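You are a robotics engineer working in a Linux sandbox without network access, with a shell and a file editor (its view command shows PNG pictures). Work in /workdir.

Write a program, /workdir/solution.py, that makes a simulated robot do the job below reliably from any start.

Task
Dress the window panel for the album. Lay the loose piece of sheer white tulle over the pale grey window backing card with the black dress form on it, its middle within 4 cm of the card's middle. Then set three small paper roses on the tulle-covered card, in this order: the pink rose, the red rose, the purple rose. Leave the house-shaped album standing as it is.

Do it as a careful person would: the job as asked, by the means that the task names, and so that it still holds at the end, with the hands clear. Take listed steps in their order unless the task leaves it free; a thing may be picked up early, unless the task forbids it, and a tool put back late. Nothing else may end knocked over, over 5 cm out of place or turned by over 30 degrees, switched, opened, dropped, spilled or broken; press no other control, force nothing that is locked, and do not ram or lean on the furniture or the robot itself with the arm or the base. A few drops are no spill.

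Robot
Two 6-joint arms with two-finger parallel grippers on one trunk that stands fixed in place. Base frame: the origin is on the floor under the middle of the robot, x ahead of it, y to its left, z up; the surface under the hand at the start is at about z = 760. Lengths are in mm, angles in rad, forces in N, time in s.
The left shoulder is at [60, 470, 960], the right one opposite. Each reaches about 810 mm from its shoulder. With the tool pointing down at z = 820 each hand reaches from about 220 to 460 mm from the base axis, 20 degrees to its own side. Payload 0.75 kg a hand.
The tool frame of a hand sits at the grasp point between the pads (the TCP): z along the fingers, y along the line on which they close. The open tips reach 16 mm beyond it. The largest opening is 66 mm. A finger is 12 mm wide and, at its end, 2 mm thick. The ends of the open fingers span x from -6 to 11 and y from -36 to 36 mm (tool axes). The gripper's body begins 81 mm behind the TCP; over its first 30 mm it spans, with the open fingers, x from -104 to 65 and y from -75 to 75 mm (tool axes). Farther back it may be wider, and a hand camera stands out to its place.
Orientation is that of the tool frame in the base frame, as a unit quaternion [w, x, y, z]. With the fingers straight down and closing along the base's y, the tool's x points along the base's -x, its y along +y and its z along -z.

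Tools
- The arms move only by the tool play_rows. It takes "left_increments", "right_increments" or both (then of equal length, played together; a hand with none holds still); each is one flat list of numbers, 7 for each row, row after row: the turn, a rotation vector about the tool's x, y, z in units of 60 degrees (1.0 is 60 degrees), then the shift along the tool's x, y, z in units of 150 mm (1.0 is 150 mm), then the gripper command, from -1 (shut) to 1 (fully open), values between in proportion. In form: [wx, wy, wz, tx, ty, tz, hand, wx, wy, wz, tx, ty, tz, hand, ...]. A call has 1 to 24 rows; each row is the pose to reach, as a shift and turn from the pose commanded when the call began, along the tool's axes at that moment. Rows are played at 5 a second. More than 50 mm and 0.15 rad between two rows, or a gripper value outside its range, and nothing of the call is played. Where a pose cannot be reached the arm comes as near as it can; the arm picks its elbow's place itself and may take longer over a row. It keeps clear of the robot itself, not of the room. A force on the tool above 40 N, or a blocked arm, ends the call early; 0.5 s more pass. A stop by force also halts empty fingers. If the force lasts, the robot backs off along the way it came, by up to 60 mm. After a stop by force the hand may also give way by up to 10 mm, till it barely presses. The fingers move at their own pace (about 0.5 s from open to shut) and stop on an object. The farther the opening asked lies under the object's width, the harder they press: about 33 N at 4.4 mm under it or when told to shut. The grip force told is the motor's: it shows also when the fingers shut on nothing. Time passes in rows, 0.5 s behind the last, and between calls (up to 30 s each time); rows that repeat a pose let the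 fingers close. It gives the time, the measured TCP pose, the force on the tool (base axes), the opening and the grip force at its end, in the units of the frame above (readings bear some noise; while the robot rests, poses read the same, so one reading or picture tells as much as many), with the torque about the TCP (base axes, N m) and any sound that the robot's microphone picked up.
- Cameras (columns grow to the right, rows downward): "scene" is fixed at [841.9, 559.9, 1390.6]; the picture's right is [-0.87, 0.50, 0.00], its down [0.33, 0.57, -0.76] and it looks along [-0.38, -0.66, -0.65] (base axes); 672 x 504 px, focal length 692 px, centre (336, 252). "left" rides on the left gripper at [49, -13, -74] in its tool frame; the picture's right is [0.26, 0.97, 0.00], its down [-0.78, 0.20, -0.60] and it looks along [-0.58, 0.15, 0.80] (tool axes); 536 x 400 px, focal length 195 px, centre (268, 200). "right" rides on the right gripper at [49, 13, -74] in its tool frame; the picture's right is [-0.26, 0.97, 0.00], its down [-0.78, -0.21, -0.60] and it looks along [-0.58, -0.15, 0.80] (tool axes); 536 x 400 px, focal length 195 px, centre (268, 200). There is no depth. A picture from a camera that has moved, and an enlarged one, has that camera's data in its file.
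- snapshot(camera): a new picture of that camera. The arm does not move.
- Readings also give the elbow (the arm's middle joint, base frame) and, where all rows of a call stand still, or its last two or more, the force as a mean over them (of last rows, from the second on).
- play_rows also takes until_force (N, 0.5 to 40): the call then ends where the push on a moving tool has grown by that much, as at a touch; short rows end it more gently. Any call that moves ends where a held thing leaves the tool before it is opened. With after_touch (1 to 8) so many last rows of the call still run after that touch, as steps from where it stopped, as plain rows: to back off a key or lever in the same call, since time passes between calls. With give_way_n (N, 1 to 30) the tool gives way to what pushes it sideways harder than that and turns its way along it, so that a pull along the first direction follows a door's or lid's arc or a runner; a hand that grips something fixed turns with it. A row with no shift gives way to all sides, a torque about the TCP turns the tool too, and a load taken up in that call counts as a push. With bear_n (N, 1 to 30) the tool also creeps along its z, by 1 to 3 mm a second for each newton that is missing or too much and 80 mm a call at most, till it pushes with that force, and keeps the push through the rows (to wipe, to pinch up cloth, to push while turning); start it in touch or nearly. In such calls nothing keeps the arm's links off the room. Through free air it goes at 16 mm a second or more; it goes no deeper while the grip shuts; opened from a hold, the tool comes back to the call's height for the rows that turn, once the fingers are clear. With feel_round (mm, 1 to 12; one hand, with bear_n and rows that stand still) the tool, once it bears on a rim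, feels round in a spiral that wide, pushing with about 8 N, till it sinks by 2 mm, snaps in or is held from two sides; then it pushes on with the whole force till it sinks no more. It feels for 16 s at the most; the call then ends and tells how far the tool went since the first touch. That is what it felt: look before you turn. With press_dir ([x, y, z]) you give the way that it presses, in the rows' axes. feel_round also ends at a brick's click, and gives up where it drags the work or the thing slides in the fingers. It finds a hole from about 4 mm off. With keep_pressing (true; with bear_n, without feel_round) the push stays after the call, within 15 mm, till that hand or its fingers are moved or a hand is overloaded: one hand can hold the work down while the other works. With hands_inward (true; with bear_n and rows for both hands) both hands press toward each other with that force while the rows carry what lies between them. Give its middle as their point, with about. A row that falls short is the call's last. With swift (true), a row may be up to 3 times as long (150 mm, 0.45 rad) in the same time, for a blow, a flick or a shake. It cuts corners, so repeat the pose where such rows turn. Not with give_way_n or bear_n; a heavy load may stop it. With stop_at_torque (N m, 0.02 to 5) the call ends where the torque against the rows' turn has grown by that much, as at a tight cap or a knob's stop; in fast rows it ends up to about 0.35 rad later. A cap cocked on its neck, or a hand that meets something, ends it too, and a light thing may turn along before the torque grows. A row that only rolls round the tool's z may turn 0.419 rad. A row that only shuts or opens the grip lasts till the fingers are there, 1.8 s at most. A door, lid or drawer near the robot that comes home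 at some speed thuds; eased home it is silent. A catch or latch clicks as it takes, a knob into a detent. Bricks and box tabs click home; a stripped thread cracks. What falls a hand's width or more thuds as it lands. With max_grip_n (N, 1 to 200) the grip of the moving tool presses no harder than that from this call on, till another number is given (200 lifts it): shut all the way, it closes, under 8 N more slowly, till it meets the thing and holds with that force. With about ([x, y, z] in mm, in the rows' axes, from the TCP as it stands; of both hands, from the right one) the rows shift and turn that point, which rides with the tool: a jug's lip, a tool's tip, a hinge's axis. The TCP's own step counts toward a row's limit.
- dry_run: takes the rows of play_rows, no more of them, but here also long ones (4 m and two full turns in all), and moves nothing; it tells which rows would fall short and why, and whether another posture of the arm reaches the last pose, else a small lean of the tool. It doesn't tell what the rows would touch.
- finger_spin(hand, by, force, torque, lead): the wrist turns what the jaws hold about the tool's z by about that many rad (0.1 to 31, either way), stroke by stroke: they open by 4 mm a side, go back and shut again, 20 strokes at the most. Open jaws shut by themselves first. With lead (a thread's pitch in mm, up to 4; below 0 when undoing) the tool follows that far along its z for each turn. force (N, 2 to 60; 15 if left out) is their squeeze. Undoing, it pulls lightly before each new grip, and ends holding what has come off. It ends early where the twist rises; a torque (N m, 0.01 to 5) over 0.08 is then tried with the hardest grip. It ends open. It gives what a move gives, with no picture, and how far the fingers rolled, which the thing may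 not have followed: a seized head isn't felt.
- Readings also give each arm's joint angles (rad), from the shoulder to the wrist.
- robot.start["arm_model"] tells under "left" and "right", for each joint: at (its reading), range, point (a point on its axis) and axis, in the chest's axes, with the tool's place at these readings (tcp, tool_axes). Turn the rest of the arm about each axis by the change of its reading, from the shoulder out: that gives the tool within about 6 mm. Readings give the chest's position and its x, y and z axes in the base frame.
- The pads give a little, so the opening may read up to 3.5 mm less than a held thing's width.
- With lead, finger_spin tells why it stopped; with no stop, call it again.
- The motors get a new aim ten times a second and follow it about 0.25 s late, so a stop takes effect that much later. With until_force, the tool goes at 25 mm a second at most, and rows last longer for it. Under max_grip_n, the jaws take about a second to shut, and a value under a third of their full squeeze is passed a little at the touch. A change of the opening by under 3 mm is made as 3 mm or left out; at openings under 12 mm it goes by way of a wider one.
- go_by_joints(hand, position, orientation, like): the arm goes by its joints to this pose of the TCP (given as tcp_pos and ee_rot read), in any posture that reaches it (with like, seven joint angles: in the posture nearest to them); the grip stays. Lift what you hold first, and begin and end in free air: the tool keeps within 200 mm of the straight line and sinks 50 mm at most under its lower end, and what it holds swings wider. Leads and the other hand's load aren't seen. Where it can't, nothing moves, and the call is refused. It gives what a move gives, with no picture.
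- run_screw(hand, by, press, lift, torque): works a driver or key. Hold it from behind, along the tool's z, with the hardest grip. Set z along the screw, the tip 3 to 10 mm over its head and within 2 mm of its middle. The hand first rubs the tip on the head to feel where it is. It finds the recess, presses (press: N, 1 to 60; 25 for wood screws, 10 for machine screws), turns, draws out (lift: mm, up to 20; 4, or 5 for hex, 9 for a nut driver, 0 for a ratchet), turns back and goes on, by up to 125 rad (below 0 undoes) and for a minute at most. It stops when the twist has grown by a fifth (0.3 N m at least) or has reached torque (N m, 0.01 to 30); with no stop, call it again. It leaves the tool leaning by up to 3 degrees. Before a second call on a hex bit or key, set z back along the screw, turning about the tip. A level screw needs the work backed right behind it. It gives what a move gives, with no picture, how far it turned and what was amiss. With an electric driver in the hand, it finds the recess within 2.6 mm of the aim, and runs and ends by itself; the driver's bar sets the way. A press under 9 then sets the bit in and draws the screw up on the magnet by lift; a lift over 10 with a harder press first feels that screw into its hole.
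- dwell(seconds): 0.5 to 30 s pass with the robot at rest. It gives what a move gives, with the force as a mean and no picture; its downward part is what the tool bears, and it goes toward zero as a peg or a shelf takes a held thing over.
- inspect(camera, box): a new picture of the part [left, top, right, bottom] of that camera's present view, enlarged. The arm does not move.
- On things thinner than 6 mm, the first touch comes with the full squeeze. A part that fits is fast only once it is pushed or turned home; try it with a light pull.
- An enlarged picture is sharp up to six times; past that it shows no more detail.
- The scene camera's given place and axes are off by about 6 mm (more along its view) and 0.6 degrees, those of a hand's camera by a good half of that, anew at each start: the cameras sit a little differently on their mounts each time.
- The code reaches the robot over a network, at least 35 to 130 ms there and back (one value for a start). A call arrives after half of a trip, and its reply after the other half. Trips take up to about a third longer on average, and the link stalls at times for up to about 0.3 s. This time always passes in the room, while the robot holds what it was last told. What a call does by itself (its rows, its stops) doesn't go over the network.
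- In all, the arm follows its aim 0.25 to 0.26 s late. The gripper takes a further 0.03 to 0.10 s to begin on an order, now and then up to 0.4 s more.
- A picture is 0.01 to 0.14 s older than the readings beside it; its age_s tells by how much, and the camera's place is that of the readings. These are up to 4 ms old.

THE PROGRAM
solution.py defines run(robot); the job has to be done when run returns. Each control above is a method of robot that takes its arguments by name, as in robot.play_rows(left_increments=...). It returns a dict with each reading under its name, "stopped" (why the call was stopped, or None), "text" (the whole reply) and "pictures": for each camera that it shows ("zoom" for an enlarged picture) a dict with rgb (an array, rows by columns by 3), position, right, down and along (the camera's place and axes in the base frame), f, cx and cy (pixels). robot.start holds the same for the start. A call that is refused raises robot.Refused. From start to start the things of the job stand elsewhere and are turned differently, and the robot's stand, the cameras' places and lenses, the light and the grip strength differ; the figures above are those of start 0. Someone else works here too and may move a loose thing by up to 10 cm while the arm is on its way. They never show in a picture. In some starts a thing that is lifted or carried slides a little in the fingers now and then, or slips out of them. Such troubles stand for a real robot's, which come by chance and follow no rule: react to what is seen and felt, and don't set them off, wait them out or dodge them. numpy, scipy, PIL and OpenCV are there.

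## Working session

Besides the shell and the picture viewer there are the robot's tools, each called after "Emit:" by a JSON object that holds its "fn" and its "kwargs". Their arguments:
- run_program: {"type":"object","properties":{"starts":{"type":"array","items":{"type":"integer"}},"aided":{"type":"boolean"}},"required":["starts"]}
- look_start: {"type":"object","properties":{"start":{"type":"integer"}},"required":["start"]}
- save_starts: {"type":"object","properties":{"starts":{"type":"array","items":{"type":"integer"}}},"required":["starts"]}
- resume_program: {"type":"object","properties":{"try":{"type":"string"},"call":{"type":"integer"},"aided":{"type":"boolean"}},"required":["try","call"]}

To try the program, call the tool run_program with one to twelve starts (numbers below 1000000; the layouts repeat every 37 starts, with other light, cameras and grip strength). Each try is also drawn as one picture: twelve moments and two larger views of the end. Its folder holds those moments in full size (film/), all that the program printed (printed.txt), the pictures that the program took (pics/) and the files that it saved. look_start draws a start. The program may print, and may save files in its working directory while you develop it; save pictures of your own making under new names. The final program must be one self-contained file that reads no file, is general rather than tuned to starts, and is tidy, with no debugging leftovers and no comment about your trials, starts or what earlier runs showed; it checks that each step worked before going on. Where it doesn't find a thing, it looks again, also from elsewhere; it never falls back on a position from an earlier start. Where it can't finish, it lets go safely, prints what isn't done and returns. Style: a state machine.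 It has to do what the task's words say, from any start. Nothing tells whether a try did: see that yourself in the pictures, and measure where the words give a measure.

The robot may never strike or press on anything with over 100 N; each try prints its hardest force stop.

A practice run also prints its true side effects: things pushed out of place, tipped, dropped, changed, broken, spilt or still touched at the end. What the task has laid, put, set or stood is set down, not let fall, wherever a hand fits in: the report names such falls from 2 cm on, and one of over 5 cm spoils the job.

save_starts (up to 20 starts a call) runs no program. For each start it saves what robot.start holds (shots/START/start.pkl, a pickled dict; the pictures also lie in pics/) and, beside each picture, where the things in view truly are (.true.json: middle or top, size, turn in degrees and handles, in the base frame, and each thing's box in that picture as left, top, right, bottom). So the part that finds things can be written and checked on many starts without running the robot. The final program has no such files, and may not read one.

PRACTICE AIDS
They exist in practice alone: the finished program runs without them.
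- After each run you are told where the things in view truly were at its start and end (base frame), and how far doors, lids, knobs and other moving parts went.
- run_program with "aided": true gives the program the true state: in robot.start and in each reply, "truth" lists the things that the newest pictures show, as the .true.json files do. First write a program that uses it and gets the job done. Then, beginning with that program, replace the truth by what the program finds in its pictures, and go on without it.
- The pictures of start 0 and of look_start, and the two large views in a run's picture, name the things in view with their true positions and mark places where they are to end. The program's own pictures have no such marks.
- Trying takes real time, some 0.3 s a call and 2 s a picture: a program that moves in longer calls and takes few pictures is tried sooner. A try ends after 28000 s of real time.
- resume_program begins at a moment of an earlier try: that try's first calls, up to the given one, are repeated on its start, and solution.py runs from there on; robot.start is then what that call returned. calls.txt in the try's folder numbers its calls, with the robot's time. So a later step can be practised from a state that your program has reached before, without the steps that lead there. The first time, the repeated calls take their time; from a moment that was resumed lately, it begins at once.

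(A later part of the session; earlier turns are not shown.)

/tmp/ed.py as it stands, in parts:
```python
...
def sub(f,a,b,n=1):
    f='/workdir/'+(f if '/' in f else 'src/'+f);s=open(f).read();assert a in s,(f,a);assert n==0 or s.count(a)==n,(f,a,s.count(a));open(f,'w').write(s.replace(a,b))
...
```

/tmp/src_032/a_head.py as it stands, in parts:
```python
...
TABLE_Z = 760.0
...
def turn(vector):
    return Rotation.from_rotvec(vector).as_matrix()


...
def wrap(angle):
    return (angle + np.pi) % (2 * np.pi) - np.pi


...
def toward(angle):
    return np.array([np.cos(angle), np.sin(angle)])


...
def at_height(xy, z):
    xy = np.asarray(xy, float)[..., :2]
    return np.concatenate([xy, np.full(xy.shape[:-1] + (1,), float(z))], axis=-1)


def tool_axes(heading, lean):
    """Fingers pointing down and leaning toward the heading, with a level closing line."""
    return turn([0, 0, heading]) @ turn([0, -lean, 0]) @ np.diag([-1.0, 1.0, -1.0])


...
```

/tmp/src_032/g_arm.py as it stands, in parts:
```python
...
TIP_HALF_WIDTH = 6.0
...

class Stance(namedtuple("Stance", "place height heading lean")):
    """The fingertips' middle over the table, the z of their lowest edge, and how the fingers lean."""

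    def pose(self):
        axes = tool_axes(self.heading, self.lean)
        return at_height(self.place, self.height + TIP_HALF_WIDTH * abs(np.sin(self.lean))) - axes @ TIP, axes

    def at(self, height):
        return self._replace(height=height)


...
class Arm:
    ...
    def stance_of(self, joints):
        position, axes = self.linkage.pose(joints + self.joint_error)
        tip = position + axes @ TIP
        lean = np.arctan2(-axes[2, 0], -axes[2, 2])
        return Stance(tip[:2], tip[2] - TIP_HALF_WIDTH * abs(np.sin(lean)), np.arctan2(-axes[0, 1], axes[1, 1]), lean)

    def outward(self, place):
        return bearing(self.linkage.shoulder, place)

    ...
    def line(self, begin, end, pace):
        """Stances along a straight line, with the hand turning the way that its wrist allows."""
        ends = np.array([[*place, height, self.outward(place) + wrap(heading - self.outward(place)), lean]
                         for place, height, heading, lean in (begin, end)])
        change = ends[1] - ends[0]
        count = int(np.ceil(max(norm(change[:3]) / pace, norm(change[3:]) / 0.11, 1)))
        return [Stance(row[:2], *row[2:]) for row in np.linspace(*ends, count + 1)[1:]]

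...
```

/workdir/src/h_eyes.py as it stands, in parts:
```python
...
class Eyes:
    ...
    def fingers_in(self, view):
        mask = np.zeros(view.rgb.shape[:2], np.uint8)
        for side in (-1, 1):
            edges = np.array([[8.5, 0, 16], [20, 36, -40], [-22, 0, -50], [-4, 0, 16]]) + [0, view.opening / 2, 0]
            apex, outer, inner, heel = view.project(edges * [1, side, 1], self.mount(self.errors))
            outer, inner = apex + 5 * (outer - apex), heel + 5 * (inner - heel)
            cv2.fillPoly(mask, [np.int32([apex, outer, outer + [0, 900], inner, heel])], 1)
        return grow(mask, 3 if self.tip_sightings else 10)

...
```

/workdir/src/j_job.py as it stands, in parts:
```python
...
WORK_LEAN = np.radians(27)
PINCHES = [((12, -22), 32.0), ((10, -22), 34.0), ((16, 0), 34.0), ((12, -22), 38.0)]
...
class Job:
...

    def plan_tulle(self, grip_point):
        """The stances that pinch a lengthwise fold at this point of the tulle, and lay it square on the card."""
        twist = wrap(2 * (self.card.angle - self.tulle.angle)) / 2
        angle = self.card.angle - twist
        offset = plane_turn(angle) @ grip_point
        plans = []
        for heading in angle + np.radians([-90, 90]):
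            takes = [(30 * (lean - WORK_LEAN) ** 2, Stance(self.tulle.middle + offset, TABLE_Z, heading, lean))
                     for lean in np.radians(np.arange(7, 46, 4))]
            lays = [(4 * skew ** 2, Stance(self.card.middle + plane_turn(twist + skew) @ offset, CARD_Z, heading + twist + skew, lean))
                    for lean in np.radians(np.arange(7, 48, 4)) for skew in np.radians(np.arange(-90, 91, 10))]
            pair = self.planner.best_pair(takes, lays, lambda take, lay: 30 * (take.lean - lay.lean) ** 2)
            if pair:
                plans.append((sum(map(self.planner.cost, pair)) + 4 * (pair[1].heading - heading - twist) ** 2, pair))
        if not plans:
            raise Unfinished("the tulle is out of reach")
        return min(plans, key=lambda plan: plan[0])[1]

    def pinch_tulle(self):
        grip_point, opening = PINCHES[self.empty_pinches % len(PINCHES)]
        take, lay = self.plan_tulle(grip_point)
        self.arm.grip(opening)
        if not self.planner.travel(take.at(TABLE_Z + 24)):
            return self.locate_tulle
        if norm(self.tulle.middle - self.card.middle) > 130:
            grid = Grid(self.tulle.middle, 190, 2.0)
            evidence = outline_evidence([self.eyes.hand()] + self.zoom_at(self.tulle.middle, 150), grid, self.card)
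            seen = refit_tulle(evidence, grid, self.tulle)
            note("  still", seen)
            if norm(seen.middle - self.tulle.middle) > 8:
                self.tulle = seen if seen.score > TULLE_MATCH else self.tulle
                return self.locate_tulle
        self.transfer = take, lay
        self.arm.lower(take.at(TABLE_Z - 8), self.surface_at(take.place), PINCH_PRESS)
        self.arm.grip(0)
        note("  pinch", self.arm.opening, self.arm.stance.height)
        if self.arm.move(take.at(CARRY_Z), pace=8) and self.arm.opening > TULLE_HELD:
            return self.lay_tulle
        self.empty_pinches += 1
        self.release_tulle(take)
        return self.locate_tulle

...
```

Emit:
{"fn": "run_program", "kwargs": {"starts": [125,121,126], "aided": true}}

```text
start 125: the program ran to its end; ended at 244 s after 165 calls; force stops 0; side effects: none; picture: runs/034_start125/film.png
truly, at the start (base frame, mm): tulle piece middle [298.0, -203.0, 763.0], its own corners [[303.0, -132.0, 760.0], [234.0, -214.0, 760.0], [291.0, -272.0, 760.0], [361.0, -190.0, 760.0]], 100% lying open; window backing top [416.0, -315.0, 763.0], turned -137.0 degrees; paper rose middle [552.0, -78.0, 764.0], turned 5.0 degrees; paper rose middle [740.0, -252.0, 764.0], turned 18.0 degrees; paper rose middle [600.0, -120.0, 764.0], turned 127.0 degrees; mini album middle [299.0, -551.0, 866.0], turned 59.0 degrees; small tulle bow middle [359.0, -545.0, 969.0], its own corners [[351.0, -569.0, 995.0], [362.0, -551.0, 998.0], [377.0, -533.0, 994.0], [344.0, -577.0, 987.0]], 22% lying open; album twine middle [365.0, -470.0, 861.0]; large tulle bow knot middle [297.0, -608.0, 954.0], turned to -0.6 degrees (shut 0.0, open 188.0); large tulle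 bow middle [302.0, -616.0, 956.0], its own corners [[340.0, -572.0, 946.0], [298.0, -628.0, 977.0], [291.0, -642.0, 923.0], [270.0, -658.0, 932.0]], 32% lying open; dotted album page middle [297.0, -551.0, 850.0], turned to 2.7 degrees (shut 0.0, open 255.0); flowered album page middle [310.0, -563.0, 850.0], turned to 9.6 degrees (shut 0.0, open 255.0); striped photo flap middle [325.0, -519.0, 826.0], turned to 0.0 degrees (shut 0.0, open 165.0); striped album page middle [312.0, -569.0, 847.0], turned to 8.5 degrees (shut 0.0, open 255.0); album cover middle [339.0, -586.0, 860.0], turned to 24.8 degrees (shut 0.0, open 255.0); craft mat top [395.0, -421.0, 761.0], turned -135.0 degrees
truly, at the end (base frame, mm): tulle piece middle [421.0, -327.0, 766.0], its own corners [[436.0, -257.0, 764.0], [358.0, -332.0, 763.0], [400.0, -389.0, 764.0], [484.0, -324.0, 762.0]], 99% lying open; window backing top [416.0, -315.0, 763.0], turned -137.0 degrees; paper rose middle [437.0, -290.0, 768.0], turned -51.0 degrees; paper rose middle [411.0, -308.0, 768.0], turned -18.0 degrees; paper rose middle [391.0, -327.0, 768.0], turned 95.0 degrees; mini album middle [299.0, -551.0, 866.0], turned 59.0 degrees; small tulle bow middle [359.0, -545.0, 969.0], its own corners [[351.0, -569.0, 995.0], [362.0, -551.0, 998.0], [377.0, -533.0, 994.0], [344.0, -577.0, 987.0]], 22% lying open; small tulle bow knot middle [355.0, -542.0, 954.0], turned to -0.5 degrees (shut 0.0, open 188.0); large tulle bow knot middle [297.0, -608.0, 954.0], turned to -0.6 degrees (shut 0.0, open 188.0); large tulle bow middle [302.0, -616.0, 956.0], its own corners [[340.0, -572.0, 946.0], [298.0, -628.0, 977.0], [291.0, -642.0, 923.0], [270.0, -658.0, 932.0]], 32% lying open; album twine middle [365.0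, -470.0, 861.0]; dotted album page middle [297.0, -551.0, 850.0], turned to 2.7 degrees (shut 0.0, open 255.0); album cover middle [339.0, -586.0, 860.0], turned to 24.8 degrees (shut 0.0, open 255.0); flowered album page middle [310.0, -563.0, 850.0], turned to 9.6 degrees (shut 0.0, open 255.0); striped album page middle [312.0, -569.0, 847.0], turned to 8.4 degrees (shut 0.0, open 255.0); striped photo flap middle [325.0, -519.0, 826.0], turned to 0.0 degrees (shut 0.0, open 165.0)
truly, parts that move: large tulle bow knot turns from 0 (shut) to 188 (open) degrees: -0.6 at the start, -0.6 to -0.6 on the way, -0.6 at the end; dotted album page turns from 0 (shut) to 255 (open) degrees: 2.7 at the start, 2.7 to 2.7 on the way, 2.7 at the end; flowered album page turns from 0 (shut) to 255 (open) degrees: 9.6 at the start, 9.6 to 9.6 on the way, 9.6 at the end; striped photo flap turns from 0 (shut) to 165 (open) degrees: 0 at the start, 0 to 0 on the way, 0 at the end; striped album page turns from 0 (shut) to 255 (open) degrees: 8.5 at the start, 8.4 to 8.5 on the way, 8.4 at the end; album cover turns from 0 (shut) to 255 (open) degrees: 24.8 at the start, 24.8 to 24.8 on the way, 24.8 at the end; small tulle bow knot turns from 0 (shut) to 188 (open) degrees: -0.5 at the start, -0.5 to -0.5 on the way, -0.5 at the end; desk lamp head turns from 0 (shut) to 50 (open) degrees: 0 at the start, 0 to 0 on the way, 0 at the end

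start 121: the program ran to its end; ended at 258 s after 169 calls; force stops 0; side effects: none; picture: runs/034_start121/film.png
truly, at the start (base frame, mm): tulle piece middle [304.0, -33.0, 763.0], its own corners [[258.0, 21.0, 760.0], [266.0, -86.0, 760.0], [348.0, -86.0, 760.0], [340.0, 21.0, 760.0]], 100% lying open; window backing top [467.0, -28.0, 763.0], turned -92.0 degrees; paper rose middle [466.0, 258.0, 764.0], turned -175.0 degrees; paper rose middle [660.0, 227.0, 764.0], turned -10.0 degrees; paper rose middle [411.0, 258.0, 764.0], turned 81.0 degrees; mini album middle [553.0, -286.0, 866.0], turned -138.0 degrees; small tulle bow middle [494.0, -275.0, 969.0], its own corners [[508.0, -254.0, 995.0], [493.0, -268.0, 999.0], [473.0, -282.0, 994.0], [517.0, -248.0, 987.0]], 22% lying open; small tulle bow knot middle [496.0, -279.0, 954.0], turned to -0.1 degrees (shut 0.0, open 188.0); large tulle bow knot middle [570.0, -232.0, 954.0], turned to -0.1 degrees (shut 0.0, open 188.0); large tulle bow middle [568.0, -223.0, 956.0], its own corners [[520.0, -255.0, 946.0], [576.0, -213.0, 978.0], [586.0, -201.0, 924.0], [611.0, -191.0, 932.0]], 32% lying open; album cover middle [525.0, -242.0, 860.0], turned to 24.8 degrees (shut 0.0, open 255.0); flowered album page middle [546.0, -272.0, 850.0], turned to 9.6 degrees (shut 0.0, open 255.0); striped album page middle [545.0, -265.0, 847.0], turned to 8.5 degrees (shut 0.0, open 255.0); dotted album page middle [555.0, -287.0, 850.0], turned to 2.7 degrees (shut 0.0, open 255.0); craft mat top [527.0, -118.0, 761.0], turned -90.0 degrees; window backing middle [467.0, -28.0, 762.0], turned -90.0 degrees
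truly, at the end (base frame, mm): tulle piece middle [482.0, -30.0, 766.0], its own corners [[433.0, 21.0, 764.0], [452.0, -86.0, 763.0], [521.0, -83.0, 766.0], [516.0, 22.0, 764.0]], 98% lying open; window backing top [467.0, -28.0, 763.0], turned -92.0 degrees; paper rose middle [451.0, 3.0, 768.0], turned 136.0 degrees; paper rose middle [456.0, -29.0, 768.0], turned -51.0 degrees; paper rose middle [461.0, -63.0, 768.0], turned 168.0 degrees; mini album middle [553.0, -286.0, 866.0], turned -138.0 degrees; small tulle bow middle [494.0, -275.0, 969.0], its own corners [[508.0, -254.0, 995.0], [493.0, -268.0, 999.0], [473.0, -282.0, 994.0], [517.0, -248.0, 987.0]], 23% lying open; small tulle bow knot middle [496.0, -279.0, 954.0], turned to -0.1 degrees (shut 0.0, open 188.0); dotted album page middle [555.0, -287.0, 850.0], turned to 2.7 degrees (shut 0.0, open 255.0); flowered album page middle [546.0, -272.0, 850.0], turned to 9.6 degrees (shut 0.0, open 255.0); album cover middle [525.0, -242.0, 860.0], turned to 24.8 degrees (shut 0.0, open 255.0); striped album page middle [545.0, -265.0, 847.0], turned to 8.4 degrees (shut 0.0, open 255.0); large tulle bow middle [568.0, -223.0, 956.0], its own corners [[520.0, -255.0, 946.0], [576.0, -213.0, 978.0], [586.0, -201.0, 923.0], [611.0, -191.0, 932.0]], 32% lying open
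truly, parts that move: small tulle bow knot turns from 0 (shut) to 188 (open) degrees: -0.1 at the start, -0.1 to -0.1 on the way, -0.1 at the end; large tulle bow knot turns from 0 (shut) to 188 (open) degrees: -0.1 at the start, -0.1 to -0.1 on the way, -0.1 at the end; album cover turns from 0 (shut) to 255 (open) degrees: 24.8 at the start, 24.8 to 24.8 on the way, 24.8 at the end; flowered album page turns from 0 (shut) to 255 (open) degrees: 9.6 at the start, 9.6 to 9.6 on the way, 9.6 at the end; striped album page turns from 0 (shut) to 255 (open) degrees: 8.5 at the start, 8.4 to 8.5 on the way, 8.4 at the end; dotted album page turns from 0 (shut) to 255 (open) degrees: 2.7 at the start, 2.7 to 2.7 on the way, 2.7 at the end; desk lamp head turns from 0 (shut) to 50 (open) degrees: 0 at the start, 0 to 0 on the way, 0 at the end

start 126: the program ran to its end; ended at 292 s after 200 calls; force stops 0; side effects: none; picture: runs/034_start126/film.png
truly, at the start (base frame, mm): tulle piece middle [304.0, 17.0, 763.0], its own corners [[258.0, 71.0, 760.0], [266.0, -36.0, 760.0], [348.0, -36.0, 760.0], [340.0, 71.0, 760.0]], 100% lying open; window backing top [467.0, 22.0, 763.0], turned -92.0 degrees; paper rose middle [343.0, 167.0, 764.0], turned -48.0 degrees; paper rose middle [514.0, 346.0, 764.0], turned -9.0 degrees; paper rose middle [388.0, 292.0, 764.0], turned -123.0 degrees; mini album middle [529.0, -200.0, 866.0], turned 20.0 degrees; large tulle bow knot middle [494.0, -243.0, 954.0], turned to -0.2 degrees (shut 0.0, open 188.0); large tulle bow middle [492.0, -253.0, 956.0], its own corners [[549.0, -241.0, 946.0], [481.0, -259.0, 978.0], [467.0, -267.0, 923.0], [440.0, -266.0, 932.0]], 33% lying open; dotted album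 page middle [528.0, -199.0, 850.0], turned to 2.8 degrees (shut 0.0, open 255.0); flowered album page middle [531.0, -216.0, 850.0], turned to 9.6 degrees (shut 0.0, open 255.0); striped album page middle [529.0, -222.0, 847.0], turned to 8.5 degrees (shut 0.0, open 255.0); small tulle bow middle [580.0, -232.0, 969.0], its own corners [[560.0, -246.0, 995.0], [579.0, -239.0, 999.0], [603.0, -234.0, 994.0], [549.0, -248.0, 987.0]], 23% lying open; small tulle bow knot middle [580.0, -228.0, 954.0], turned to -0.1 degrees (shut 0.0, open 188.0); album cover middle [539.0, -252.0, 860.0], turned to 24.8 degrees (shut 0.0, open 255.0); window backing middle [467.0, 22.0, 762.0], turned -90.0 degrees; craft mat top [527.0, -68.0, 761.0], turned -90.0 degrees
truly, at the end (base frame, mm): tulle piece middle [484.0, 24.0, 767.0], its own corners [[449.0, 86.0, 764.0], [439.0, -22.0, 763.0], [519.0, -33.0, 766.0], [526.0, 65.0, 780.0]], 100% lying open; window backing top [467.0, 22.0, 763.0], turned -92.0 degrees; paper rose middle [457.0, 51.0, 768.0], turned -5.0 degrees; paper rose middle [454.0, 26.0, 767.0], turned -17.0 degrees; paper rose middle [461.0, -11.0, 767.0], turned -45.0 degrees; mini album middle [529.0, -200.0, 866.0], turned 21.0 degrees; large tulle bow middle [492.0, -253.0, 956.0], its own corners [[549.0, -241.0, 946.0], [481.0, -259.0, 978.0], [467.0, -267.0, 923.0], [440.0, -266.0, 932.0]], 33% lying open; large tulle bow knot middle [494.0, -243.0, 954.0], turned to -0.2 degrees (shut 0.0, open 188.0); small tulle bow middle [580.0, -232.0, 969.0], its own corners [[560.0, -246.0, 995.0], [579.0, -239.0, 999.0], [603.0, -234.0, 994.0], [549.0, -248.0, 987.0]], 23% lying open; album cover middle [539.0, -252.0, 860.0], turned to 24.9 degrees (shut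 0.0, open 255.0); small tulle bow knot middle [580.0, -228.0, 954.0], turned to -0.1 degrees (shut 0.0, open 188.0); striped album page middle [529.0, -222.0, 847.0], turned to 8.4 degrees (shut 0.0, open 255.0); flowered album page middle [531.0, -216.0, 850.0], turned to 9.6 degrees (shut 0.0, open 255.0); window frame middle [554.0, 605.0, 761.0], turned -93.0 degrees; dotted album page middle [528.0, -199.0, 850.0], turned to 2.7 degrees (shut 0.0, open 255.0)
truly, parts that move: large tulle bow knot turns from 0 (shut) to 188 (open) degrees: -0.2 at the start, -0.2 to -0.2 on the way, -0.2 at the end; dotted album page turns from 0 (shut) to 255 (open) degrees: 2.8 at the start, 2.7 to 2.8 on the way, 2.7 at the end; flowered album page turns from 0 (shut) to 255 (open) degrees: 9.6 at the start, 9.6 to 9.6 on the way, 9.6 at the end; striped album page turns from 0 (shut) to 255 (open) degrees: 8.5 at the start, 8.4 to 8.5 on the way, 8.4 at the end; small tulle bow knot turns from 0 (shut) to 188 (open) degrees: -0.1 at the start, -0.1 to -0.1 on the way, -0.1 at the end; album cover turns from 0 (shut) to 255 (open) degrees: 24.8 at the start, 24.8 to 24.9 on the way, 24.9 at the end
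```

```bash
cd /workdir; python dev/brief.py '034*'; grep -n -A3 'pinch \|TRUE' runs/034_start126/log.txt | grep 'TRUE\|pinch \|tulle ' | cut -c1-170 | head -30; echo; awk '/STATE pick_rose/{n++} n>=2 && n<=3' runs/034_start125/log.txt | cut -c1-150 | head -50; ls runs/033_start121/pics | grep png | sed 's/.png//; s/_left//' | tr '\n' ' '; echo;  ls runs/033_start126/pics | grep png | sed 's/.png//; s/_left//' | tr '\n' ' '
```

```text
034_start121  LA CAL t8/-51 (456 T) t18/-50 ST LT (s0.77 d164) PT (1.5 z761.54) LAY LT (s1.88 d9) SORT ? ? ? ? ? ? ? ? ? ? ?  PICK g18.9 SET r771.22 CHK (s1.76 d10)  PICK g18.9 SET r769.02 CHK (s1.52 d10)  PICK g18.9 SET r768.24 CHK (s1.01 d10)  | maxerr [3, 6, 6]  

034_start125  LA CAL t247/-26 (444 T) t303/-24 ST LT (s0.67 d164) PT (4.7 z758.92) LAY LT (s1.81 d8) SORT ? ?  PICK g19.1 SET r771.38 CHK (s1.82 d10)  PICK g0.0 PICK g18.7 SET r773.96 CHK (s1.5 d10)  PICK g19.1 SET r772.32 CHK (s0.91 d10)  | maxerr [4, 3, 7]  

034_start126  LA CAL t13/-47 (446 T) t16/-47 ST LT (s0.59 d164) PT (0.0 z761.45) LT (s0.53 d158) PT (0.0 z761.41) LT (s0.46 d145) PT (1.5 z761.45) LAY LT (s1.82 d7) SORT ? ?  PICK g18.9 SET r771.73 CHK (s1.63 d9)  PICK g19.5 SET r772.41 CHK (s1.52 d9)  PICK g19.3 SET r770.12 CHK (s0.86 d9)  | maxerr [5, 4, 9]  

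4:    TRUE tulle [304, 17, 763] top 766 open 10 rot 4; rose [343, 167, 764]/0; rose [514, 346, 764]/0; rose [388, 292, 764]/0
8:    TRUE tulle [304, 17, 763] top 766 open 10 rot 4; rose [343, 167, 764]/0; rose [514, 346, 764]/0; rose [388, 292, 764]/0; card [467, 22]
44:  pinch 0.0 761.45
54:    TRUE tulle [311, 17, 763] top 767 open 10 rot -25; rose [343, 167, 764]/0; rose [514, 346, 764]/0; rose [388, 292, 764]/0; card [467, 22]
55-  tulle [[312.0, 19.0], -0.44, 0.53] expected [306.0, 19.0] off card 158.05
68:  pinch 0.0 761.41
78:    TRUE tulle [325, 8, 763] top 768 open 10 rot -26; rose [343, 167, 764]/0; rose [514, 346, 764]/0; rose [388, 292, 764]/0; card [467, 22]
79-  tulle [[325.5, 10.0], -0.44, 0.46] expected [312.0, 19.0] off card 145.08
93:  pinch 1.5 761.45
97:    TRUE tulle [480, 21, 784] top 802 open 0.75 rot -11; rose [343, 167, 764]/0; rose [514, 346, 764]/0; rose [388, 292, 764]/0; card [467, 22]
108:    TRUE tulle [484, 24, 771] top 783 open 0.99 rot -6; rose [343, 167, 764]/0; rose [514, 346, 764]/0; rose [388, 292, 764]/0; card [467, 22]
110-  tulle [[476.2, 24.0], 0.0, 1.82] expected [470.2, 24.0] off card 7.3
113:    TRUE tulle [484, 24, 771] top 783 open 0.99 rot -6; rose [343, 167, 764]/0; rose [514, 346, 764]/0; rose [388, 292, 764]/0
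116:    TRUE tulle [484, 24, 771] top 783 open 0.99 rot -6; rose [343, 167, 764]/0; rose [514, 346, 764]/0; rose [388, 292, 764]/0; card [467, 22]
139:    TRUE tulle [484, 24, 771] top 783 open 0.99 rot -6; rose [456, 51, 775]/4; rose [514, 346, 764]/0; rose [388, 292, 764]/0; card [467, 22]
144:    TRUE tulle [484, 24, 770] top 780 open 0.99 rot -5; rose [456, 52, 769]/8; rose [514, 346, 764]/0; rose [388, 292, 764]/0; card [467, 22]
147-  tulle [[478.0, 23.0], 0.0, 1.63] off card 9.0
168:    TRUE tulle [484, 24, 770] top 780 open 0.99 rot -5; rose [456, 52, 769]/8; rose [454, 26, 775]/3; rose [388, 292, 764]/0; card [467, 22]
173:    TRUE tulle [484, 24, 768] top 779 open 10 rot -5; rose [457, 51, 768]/3; rose [454, 26, 768]/4; rose [388, 292, 764]/0; card [467, 22]
202:    TRUE tulle [484, 24, 768] top 779 open 10 rot -5; rose [457, 51, 768]/3; rose [454, 26, 768]/4; rose [460, -11, 774]/0; card [467, 22]
207:    TRUE tulle [484, 24, 767] top 780 open 10 rot -5; rose [457, 51, 768]/2; rose [454, 26, 767]/1; rose [461, -11, 767]/1; card [467, 22]

STATE pick_rose
  pair 2.86 [15.0, 35.0, -15.0, 27.0]
   mv [729.7, -248.0, 831.0] [15.0, 35.0] err [-0.5, -1.4, -2.2] 37.8
  rose 70 [725.8, -249.1] [[724.6, -248.5], 0.57, 0.95, 0.27]
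   mv [728.5, -247.5, 783.0] [15.0, 35.0] err [-0.3, -0.5, -1.9] 37.8
  rose 22 [724.6, -248.5] [[723.8, -249.0], 0.6, 0.99, 0.29]
   mv [727.7, -247.9, 771.0] [15.0, 35.0] err [0.8, 0.6, 0.8] 37.8
   mv [726.9, -248.6, 768.5] [15.0, 35.0] err [-1.5, 0.5, -5.6] 37.8
   mv [726.9, -248.6, 766.6] [15.0, 35.0] err [-1.5, 0.1, -3.9] 37.8
   mv [726.9, -248.6, 764.9] [15.0, 35.0] err [-0.4, 0.5, -1.2] 37.8
   mv [726.9, -248.6, 762.4] [15.0, 35.0] err [1.8, 0.7, 2.2] 37.8
   mv [726.9, -248.6, 759.9] [15.0, 35.0] err [3.9, 2.3, 5.9] 37.8
  grip 0.0 764.98
   mv [727.7, -247.9, 791.0] [15.0, 35.0] err [1.0, -0.0, 0.3] 0.0
STATE pick_rose
  pair 2.76 [15.0, 35.0, -15.0, 27.0]
   mv [727.7, -247.9, 831.0] [15.0, 35.0] err [0.6, -0.3, 0.5] 37.8
    TRUE tulle [421, -327, 768] top 779 open 0.98 rot -49; rose [437, -289, 770]/13; rose [739, -250, 764]/0; rose [600, -120, 764]/0; card [416, -315
  rose 70 [723.8, -249.0] [[723.8, -246.0], 0.6, 0.99, 0.28]
   mv [727.7, -245.0, 783.0] [15.0, 35.0] err [-1.4, -0.3, -2.7] 37.8
  rose 22 [723.8, -246.0] [[722.0, -246.3], 0.61, 0.97, 0.29]
   mv [725.8, -245.3, 771.0] [15.0, 35.0] err [-0.4, -0.5, -1.6] 37.8
   mv [726.2, -244.8, 768.5] [15.0, 35.0] err [0.8, -0.9, -1.7] 37.8
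   mv [726.2, -244.8, 766.0] [15.0, 35.0] err [0.3, -0.8, -1.8] 37.8
   mv [726.2, -244.8, 763.5] [15.0, 35.0] err [1.4, -0.2, 0.9] 37.8
   mv [726.2, -244.8, 761.0] [15.0, 35.0] err [1.8, -0.1, 2.0] 37.8
   mv [726.2, -244.8, 759.0] [15.0, 35.0] err [0.5, -0.5, -0.2] 37.8
  grip 18.7 757.62
   mv [725.8, -245.3, 791.0] [15.0, 35.0] err [-0.5, 1.0, -0.4] 18.7
STATE set_rose
   mv [399.2, -306.4, 791.0] [-15.0, 27.0] err [1.1, -0.7, 0.7] 18.7
   mv [399.2, -306.4, 783.5] [-15.0, 27.0] err [-1.2, -0.3, -1.0] 18.7
   mv [400.5, -306.0, 781.0] [-15.0, 27.0] err [-0.9, -1.4, -0.1] 18.7
   mv [400.5, -306.0, 778.5] [-15.0, 27.0] err [-1.4, -1.6, -0.7] 18.7
   mv [400.5, -306.0, 776.0] [-15.0, 27.0] err [0.4, -0.8, 0.2] 18.7
   mv [400.5, -306.0, 773.5] [-15.0, 27.0] err [-0.3, -0.4, 0.4] 18.7
    TRUE tulle [421, -327, 768] top 779 open 0.98 rot -49; rose [437, -289, 770]/13; rose [412, -308, 778]/14; rose [600, -120, 764]/0; card [416, -31
  release 18.7 773.96 
   mv [400.7, -306.8, 815.0] [-15.2, 27.0] err [1.3, 0.0, 0.9] 29.6
STATE check_panel
   mv [417.3, -310.9, 910.0] [-25.0, 0.0] err [0.3, -1.3, -1.1] 29.6
    TRUE tulle [421, -327, 766] top 777 open 0.99 rot -49; rose [437, -290, 768]/2; rose [411, -308, 768]/5; rose [600, -120, 764]/0; card [416, -315]
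  card [[[362.0, -492.0], -1.28, 0.6], [[404.0, -312.0], -0.8, 0.69]] [[404.0, -312.0], -0.8, 0.9]
  check [424.7, -286.2] [[423.3, -287.0], 0.2, 0.22, -0.0]
  check [400.1, -306.5] [[396.9, -304.8], 0.71, 1.04, -0.01]
  tulle [[405.5, -322.5], -0.87, 1.5] off card 10.61
STATE choose_step
000 000_right 000_scene 004_scene 007 009 011 014 016 018 021 023 024_zoom 027 029 032 034 037 038_zoom 039_scene 041 042_zoom 046 047_zoom 070 071_zoom 075 076_zoom 099 100_zoom 103 104_zoom 127 128_zoom 132 133_zoom 148 149_zoom 159 160_zoom 161_scene 163 165 167 170 172 174 176 179 181 183 185 189 191 214 215_zoom 218 220 241 242_zoom 246 248 271 272_zoom 
000 000_right 000_scene 004_scene 007 009 011 014 016 018 021 023 024_zoom 027 029 032 034 037 038_zoom 039_scene 041 042_zoom 046 047_zoom 070 071_zoom 075 076_zoom 098 099_zoom 102 104 106 109 111 113 114_scene 116 117_zoom 120 122 124 126 129 131 132_scene 134 135_zoom 137 138_zoom 142 143_zoom 163 164_zoom 166 167_zoom 171 172_zoom 192 193_zoom 196 197_zoom 210 211_zoom 222 223_zoom 224_scene 226 228 231 233 254 255_zoom 258 261 282 283_zoom 287 289 310 311_zoom 
```

```bash
cd /workdir; ls dev; cat > dev/pstat.py <<'EOF'
import sys,glob,re
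import numpy as np
for pat in sys.argv[1:]:
  for f in sorted(glob.glob(f'/workdir/runs/{pat}/log.txt')):
    last=None;pend=None;out=[];mv=None
    for l in open(f):
        m=re.search(r'TRUE tulle \[(-?\d+), (-?\d+), (\d+)\] top (\d+) open \S+ rot (-?\d+)',l)
        if l.startswith('   mv'):mv=eval(re.findall(r'\[.*?\]',l)[1])
        if m:
            cur=np.array([int(x) for x in m.groups()])
            if pend:
                d=cur-last;out.append('%s z%.1f h%d'%pend+(' d(%d,%d) r%d'%(d[0],d[1],d[4]) if pend[0]<1.1 else ''));pend=None
            last=cur
        if l.startswith('  pinch') and last is not None:
            if pend:out.append('%s z%.1f h%d still'%pend)
            w=l.split();pend=(float(w[1]),float(w[2])-760,mv[0])
    if out:print(f.split('/')[-2][:3],f.split('/')[-2][9:],' | '.join(out[:5]))
EOF
python dev/pstat.py '02[3-7]*' '03[0-4]*'
```

```text
005_start0.png
005_start37.png
an1.py
an2.py
an3.py
an4.py
brief.py
build.sh
common.py
devlog.py
e1.py
e2.py
e3.py
e4.py
e5.py
e6.py
e_prep.py
ed.py
final.sh
fl.py
lg.py
lib0.py
m1.png
m2.png
mont.py
old_g_arm.py
poses11.pkl
poses15.pkl
poses21.pkl
sol_013.py
summ.py
t_alb.py
t_ba.py
t_card.py
t_chk.py
t_ev.py
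t_ev2.py
t_gauge.py
t_h.py
t_lag.py
t_lamp.py
t_lead.py
t_model.py
t_pan.py
t_plat.py
t_reg.py
t_rose0.py
t_rose1.py
t_rose2.py
t_rs.py
t_st.py
t_tips.py
t_tul0.py
t_tul1.py
t_tul2.py
t_tul3.py
t_two.py
t_v.py
t_veil.py
t_wood.py
tl.py
unused.py
v.py
x.sh
x1.py
x2.py
x3.py
x4.py
x5.py
x6.py
024 40 1.8 z-0.2 h-85 | 1.8 z2.1 h-90
024 41 0.0 z1.1 h-85 d(2,5) r-17 | 1.9 z1.5 h-105 | 1.7 z3.6 h-110
024 46 0.0 z0.6 h-85 d(11,6) r1 | 0.0 z0.7 h-90 d(0,9) r-4 | 0.0 z0.6 h-90 d(15,5) r4 | 0.0 z0.8 h-90 d(-13,3) r-4 | 1.6 z0.6 h-90
024 47 1.7 z2.2 h-85 | 0.0 z4.3 h-95 d(9,-11) r-33 | 0.0 z5.8 h-95 d(11,-1) r1 | 0.0 z4.9 h-95 d(-4,-1) r-3 | 0.0 z4.6 h-95 d(-29,12) r21
025 0 1.6 z0.7 h-85 | 1.3 z0.9 h-85 | 0.8 z0.8 h-85 d(3,0) r-1 | 0.0 z0.8 h-90 d(-11,-2) r14 | 1.5 z0.9 h-75
025 1 0.9 z0.1 h-85 d(8,3) r5 | 0.0 z2.5 h-85 d(-17,8) r-14 | 1.6 z0.5 h-95
025 3 0.0 z-0.7 h-85 d(8,2) r5 | 0.0 z-0.5 h-85 d(-25,12) r9 | 1.6 z-0.5 h-75
026 0 0.0 z1.2 h-85 d(10,5) r-1 | 2.5 z1.3 h-90
026 1 0.0 z0.7 h-85 d(12,6) r0 | 1.2 z0.6 h-90 | 0.0 z0.8 h-90 d(9,5) r-6 | 1.6 z0.8 h-100
026 3 1.6 z-0.9 h-85
026 46 0.0 z0.5 h-85 d(8,7) r4 | 1.8 z0.6 h-85
026 57 0.0 z0.4 h-85 d(12,3) r1 | 4.0 z0.2 h-90
026 72 1.5 z0.5 h-85
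027 101 1.5 z1.8 h-85
027 90 0.0 z1.1 h-85 d(12,3) r1 | 1.8 z1.1 h-90
027 91 1.5 z1.0 h-85
027 93 1.5 z1.6 h-85
027 96 1.6 z0.9 h-85
027 97 0.0 z1.5 h-85 d(12,2) r-1 | 0.0 z1.8 h-90 d(5,0) r-5 | 1.6 z1.5 h-95
027 99 0.0 z1.6 h-85 d(11,4) r-3 | 1.6 z1.9 h-90
030 0 0.0 z0.7 h-85 d(16,1) r4 | 0.0 z0.8 h-90 d(-1,2) r-6 | 1.5 z0.6 h-90 | 1.6 z0.6 h-95 | 1.5 z1.9 h-80
030 1 0.3 z0.2 h-85 d(10,2) r2 | 1.6 z0.3 h-85 | 1.6 z1.6 h-95
030 102 1.6 z2.2 h-85 | 1.6 z2.9 h-105
030 103 1.6 z0.5 h-85
030 3 2.0 z-1.0 h-85 | 1.6 z1.2 h-85
030 4 1.5 z1.0 h-85 | 1.9 z2.1 h-90
031 102 1.6 z2.2 h-85
031 4 0.0 z1.3 h-85 d(14,4) r-6 | 0.0 z1.0 h-90 d(2,0) r1 | 0.0 z1.2 h-90 d(5,5) r-5 | 0.0 z1.1 h-100 d(15,-3) r0 | 0.0 z1.1 h-100 d(-7,6) r-6
032 102 1.6 z2.3 h-85
032 4 0.0 z1.3 h-85 d(13,3) r-2 | 1.5 z1.2 h-90
034 121 1.5 z1.5 h-85
034 125 4.7 z-1.1 h50
034 126 0.0 z1.5 h-85 d(7,0) r-29 | 0.0 z1.4 h-115 d(14,-9) r-1 | 1.5 z1.5 h-115
```

```bash
cd /workdir; for r in 010 012 014 016 018 020 022 024 025 026 027; do f=$(ls runs/${r}_*/solution.py 2>/dev/null| head -1); [ -n "$f" ] && echo $r $(grep -h '^PINCH\|^TULLE_GRIP\|^TULLE_OPEN\|^GRIP' $f | tr '\n' ' ' | cut -c1-220); done; grep -l 'cant\b\|bank\|tilt=' runs/*/solution.py | head -3; grep -n 'PINCH\|roll' dev/x[1-5].py dev/e[1-6].py | cut -c1-200 | head -20; cat dev/x4.py | head -30
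```

```text
010
012
014
016
018 PINCH_OPENING = 34.0 PINCH_MARGIN = 8.0
020
022
024 PINCH_OPENING = 34.0 PINCH_MARGIN = 8.0
025 PINCHES = [(12, -44, 16), (12, -44, 20), (12, -44, 24), (12, -40, 30), (16, 0, 34), (12, 0, 42)]
026 PINCHES = [(12, -26, 26), (12, -26, 30), (16, 0, 34), (12, -20, 34), (12, 0, 42)] PINCH_PRESS = 10.0
027 PINCHES = [((12, -22), 32.0), ((10, -22), 34.0), ((16, 0), 34.0), ((12, -22), 38.0)] PINCH_PRESS = 7.0
runs/004_start0/solution.py
runs/005_start0/solution.py
runs/005_start37/solution.py
dev/x3.py:6:    PINCHES[:]=VAR[int(x)]+PINCHES[-2:];note('NB',PINCHES[:2])
dev/e3.py:30:        a.move(at_height(c,z0-dep),R,5);note('TRY',h,l,w,dep,'down',a.tip-at_height(c,z0),'roll',np.degrees(a.axes[2,1]),robot.last['left_force'])
dev/e4.py:10:        a.move(at_height(c,z0-4),R,5);note('TRY',sg,l,w,gf,'down',a.tip-at_height(c,z0),'roll',np.degrees(a.axes[2,1]))

def _stop(s):return None
_stop.__name__='sort_roses'
Job.sort_roses=_stop
_ti=Arm.take_in
def _ti2(s,r):
    _ti(s,r)
    if _ST[0]=='pinch_tulle' and s.stance.height<768:note('F',r[s.side+'_force'],s.stance.height,s.opening)
Arm.take_in=_ti2
```

```bash
cd /workdir; cp -r src /tmp/src_033; python - <<'EOF'
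import sys; sys.path.insert(0,'dev')
from ed import *
sub('g_arm.py','''class Stance(namedtuple("Stance", "place height heading lean")):
    """The fingertips' middle over the table, the z of their lowest edge, and how the fingers lean."""

    def pose(self):
        axes = tool_axes(self.heading, self.lean)
''','''class Stance(namedtuple("Stance", "place height heading lean cant", defaults=[0.0])):
    """The fingertips' middle over the table, the z of their lowest edge, and how the fingers lean ahead and aside."""

    def pose(self):
        axes = turn(at_height(self.cant * toward(self.heading), 0)) @ tool_axes(self.heading, self.lean)
''')
sub('g_arm.py','''        lean = np.arctan2(-axes[2, 0], -axes[2, 2])
        return Stance(tip[:2], tip[2] - TIP_HALF_WIDTH * abs(np.sin(lean)), np.arctan2(-axes[0, 1], axes[1, 1]), lean)
''','''        heading, lean = np.arctan2(-axes[0, 1], axes[1, 1]), np.arctan2(-axes[2, 0], -axes[2, 2])
        return Stance(tip[:2], tip[2] - TIP_HALF_WIDTH * abs(np.sin(lean)), heading, lean, np.arcsin(axes[2, 1]))
''')
sub('g_arm.py','''wrap(heading - self.outward(place)), lean]
                         for place, height, heading, lean in (begin, end)])''','''wrap(heading - self.outward(place)), lean, cant]
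                         for place, height, heading, lean, cant in (begin, end)])''')
sub('j_job.py','''        for heading in angle + np.radians([-90, 90]):
            takes = [(30 * (lean - WORK_LEAN) ** 2, Stance(self.tulle.middle + offset, TABLE_Z, heading, lean))''','''        for side in (-1, 1):
            heading = angle + side * np.pi / 2
            takes = [(30 * (lean - WORK_LEAN) ** 2, Stance(self.tulle.middle + offset, TABLE_Z, heading, lean, side * cant))''')
sub('j_job.py','def plan_tulle(self, grip_point):','def plan_tulle(self, grip_point, cant):')
sub('j_job.py','''        grip_point, opening = PINCHES[self.empty_pinches % len(PINCHES)]
        take, lay = self.plan_tulle(grip_point)''','''        grip_point, opening, cant = PINCHES[self.empty_pinches % len(PINCHES)]
        take, lay = self.plan_tulle(grip_point, np.radians(cant))''')
sub('j_job.py','PINCHES = [((12, -22), 32.0), ((10, -22), 34.0), ((16, 0), 34.0), ((12, -22), 38.0)]','PINCHES = [((12, -22), 32.0, 2.0), ((12, -22), 32.0, 4.0), ((12, -22), 32.0, 0.0), ((16, 0), 34.0, 1.0), ((12, -22), 38.0, 0.0)]')
EOF
sh dev/build.sh dev/x4.py
```

```text
(no output)
```

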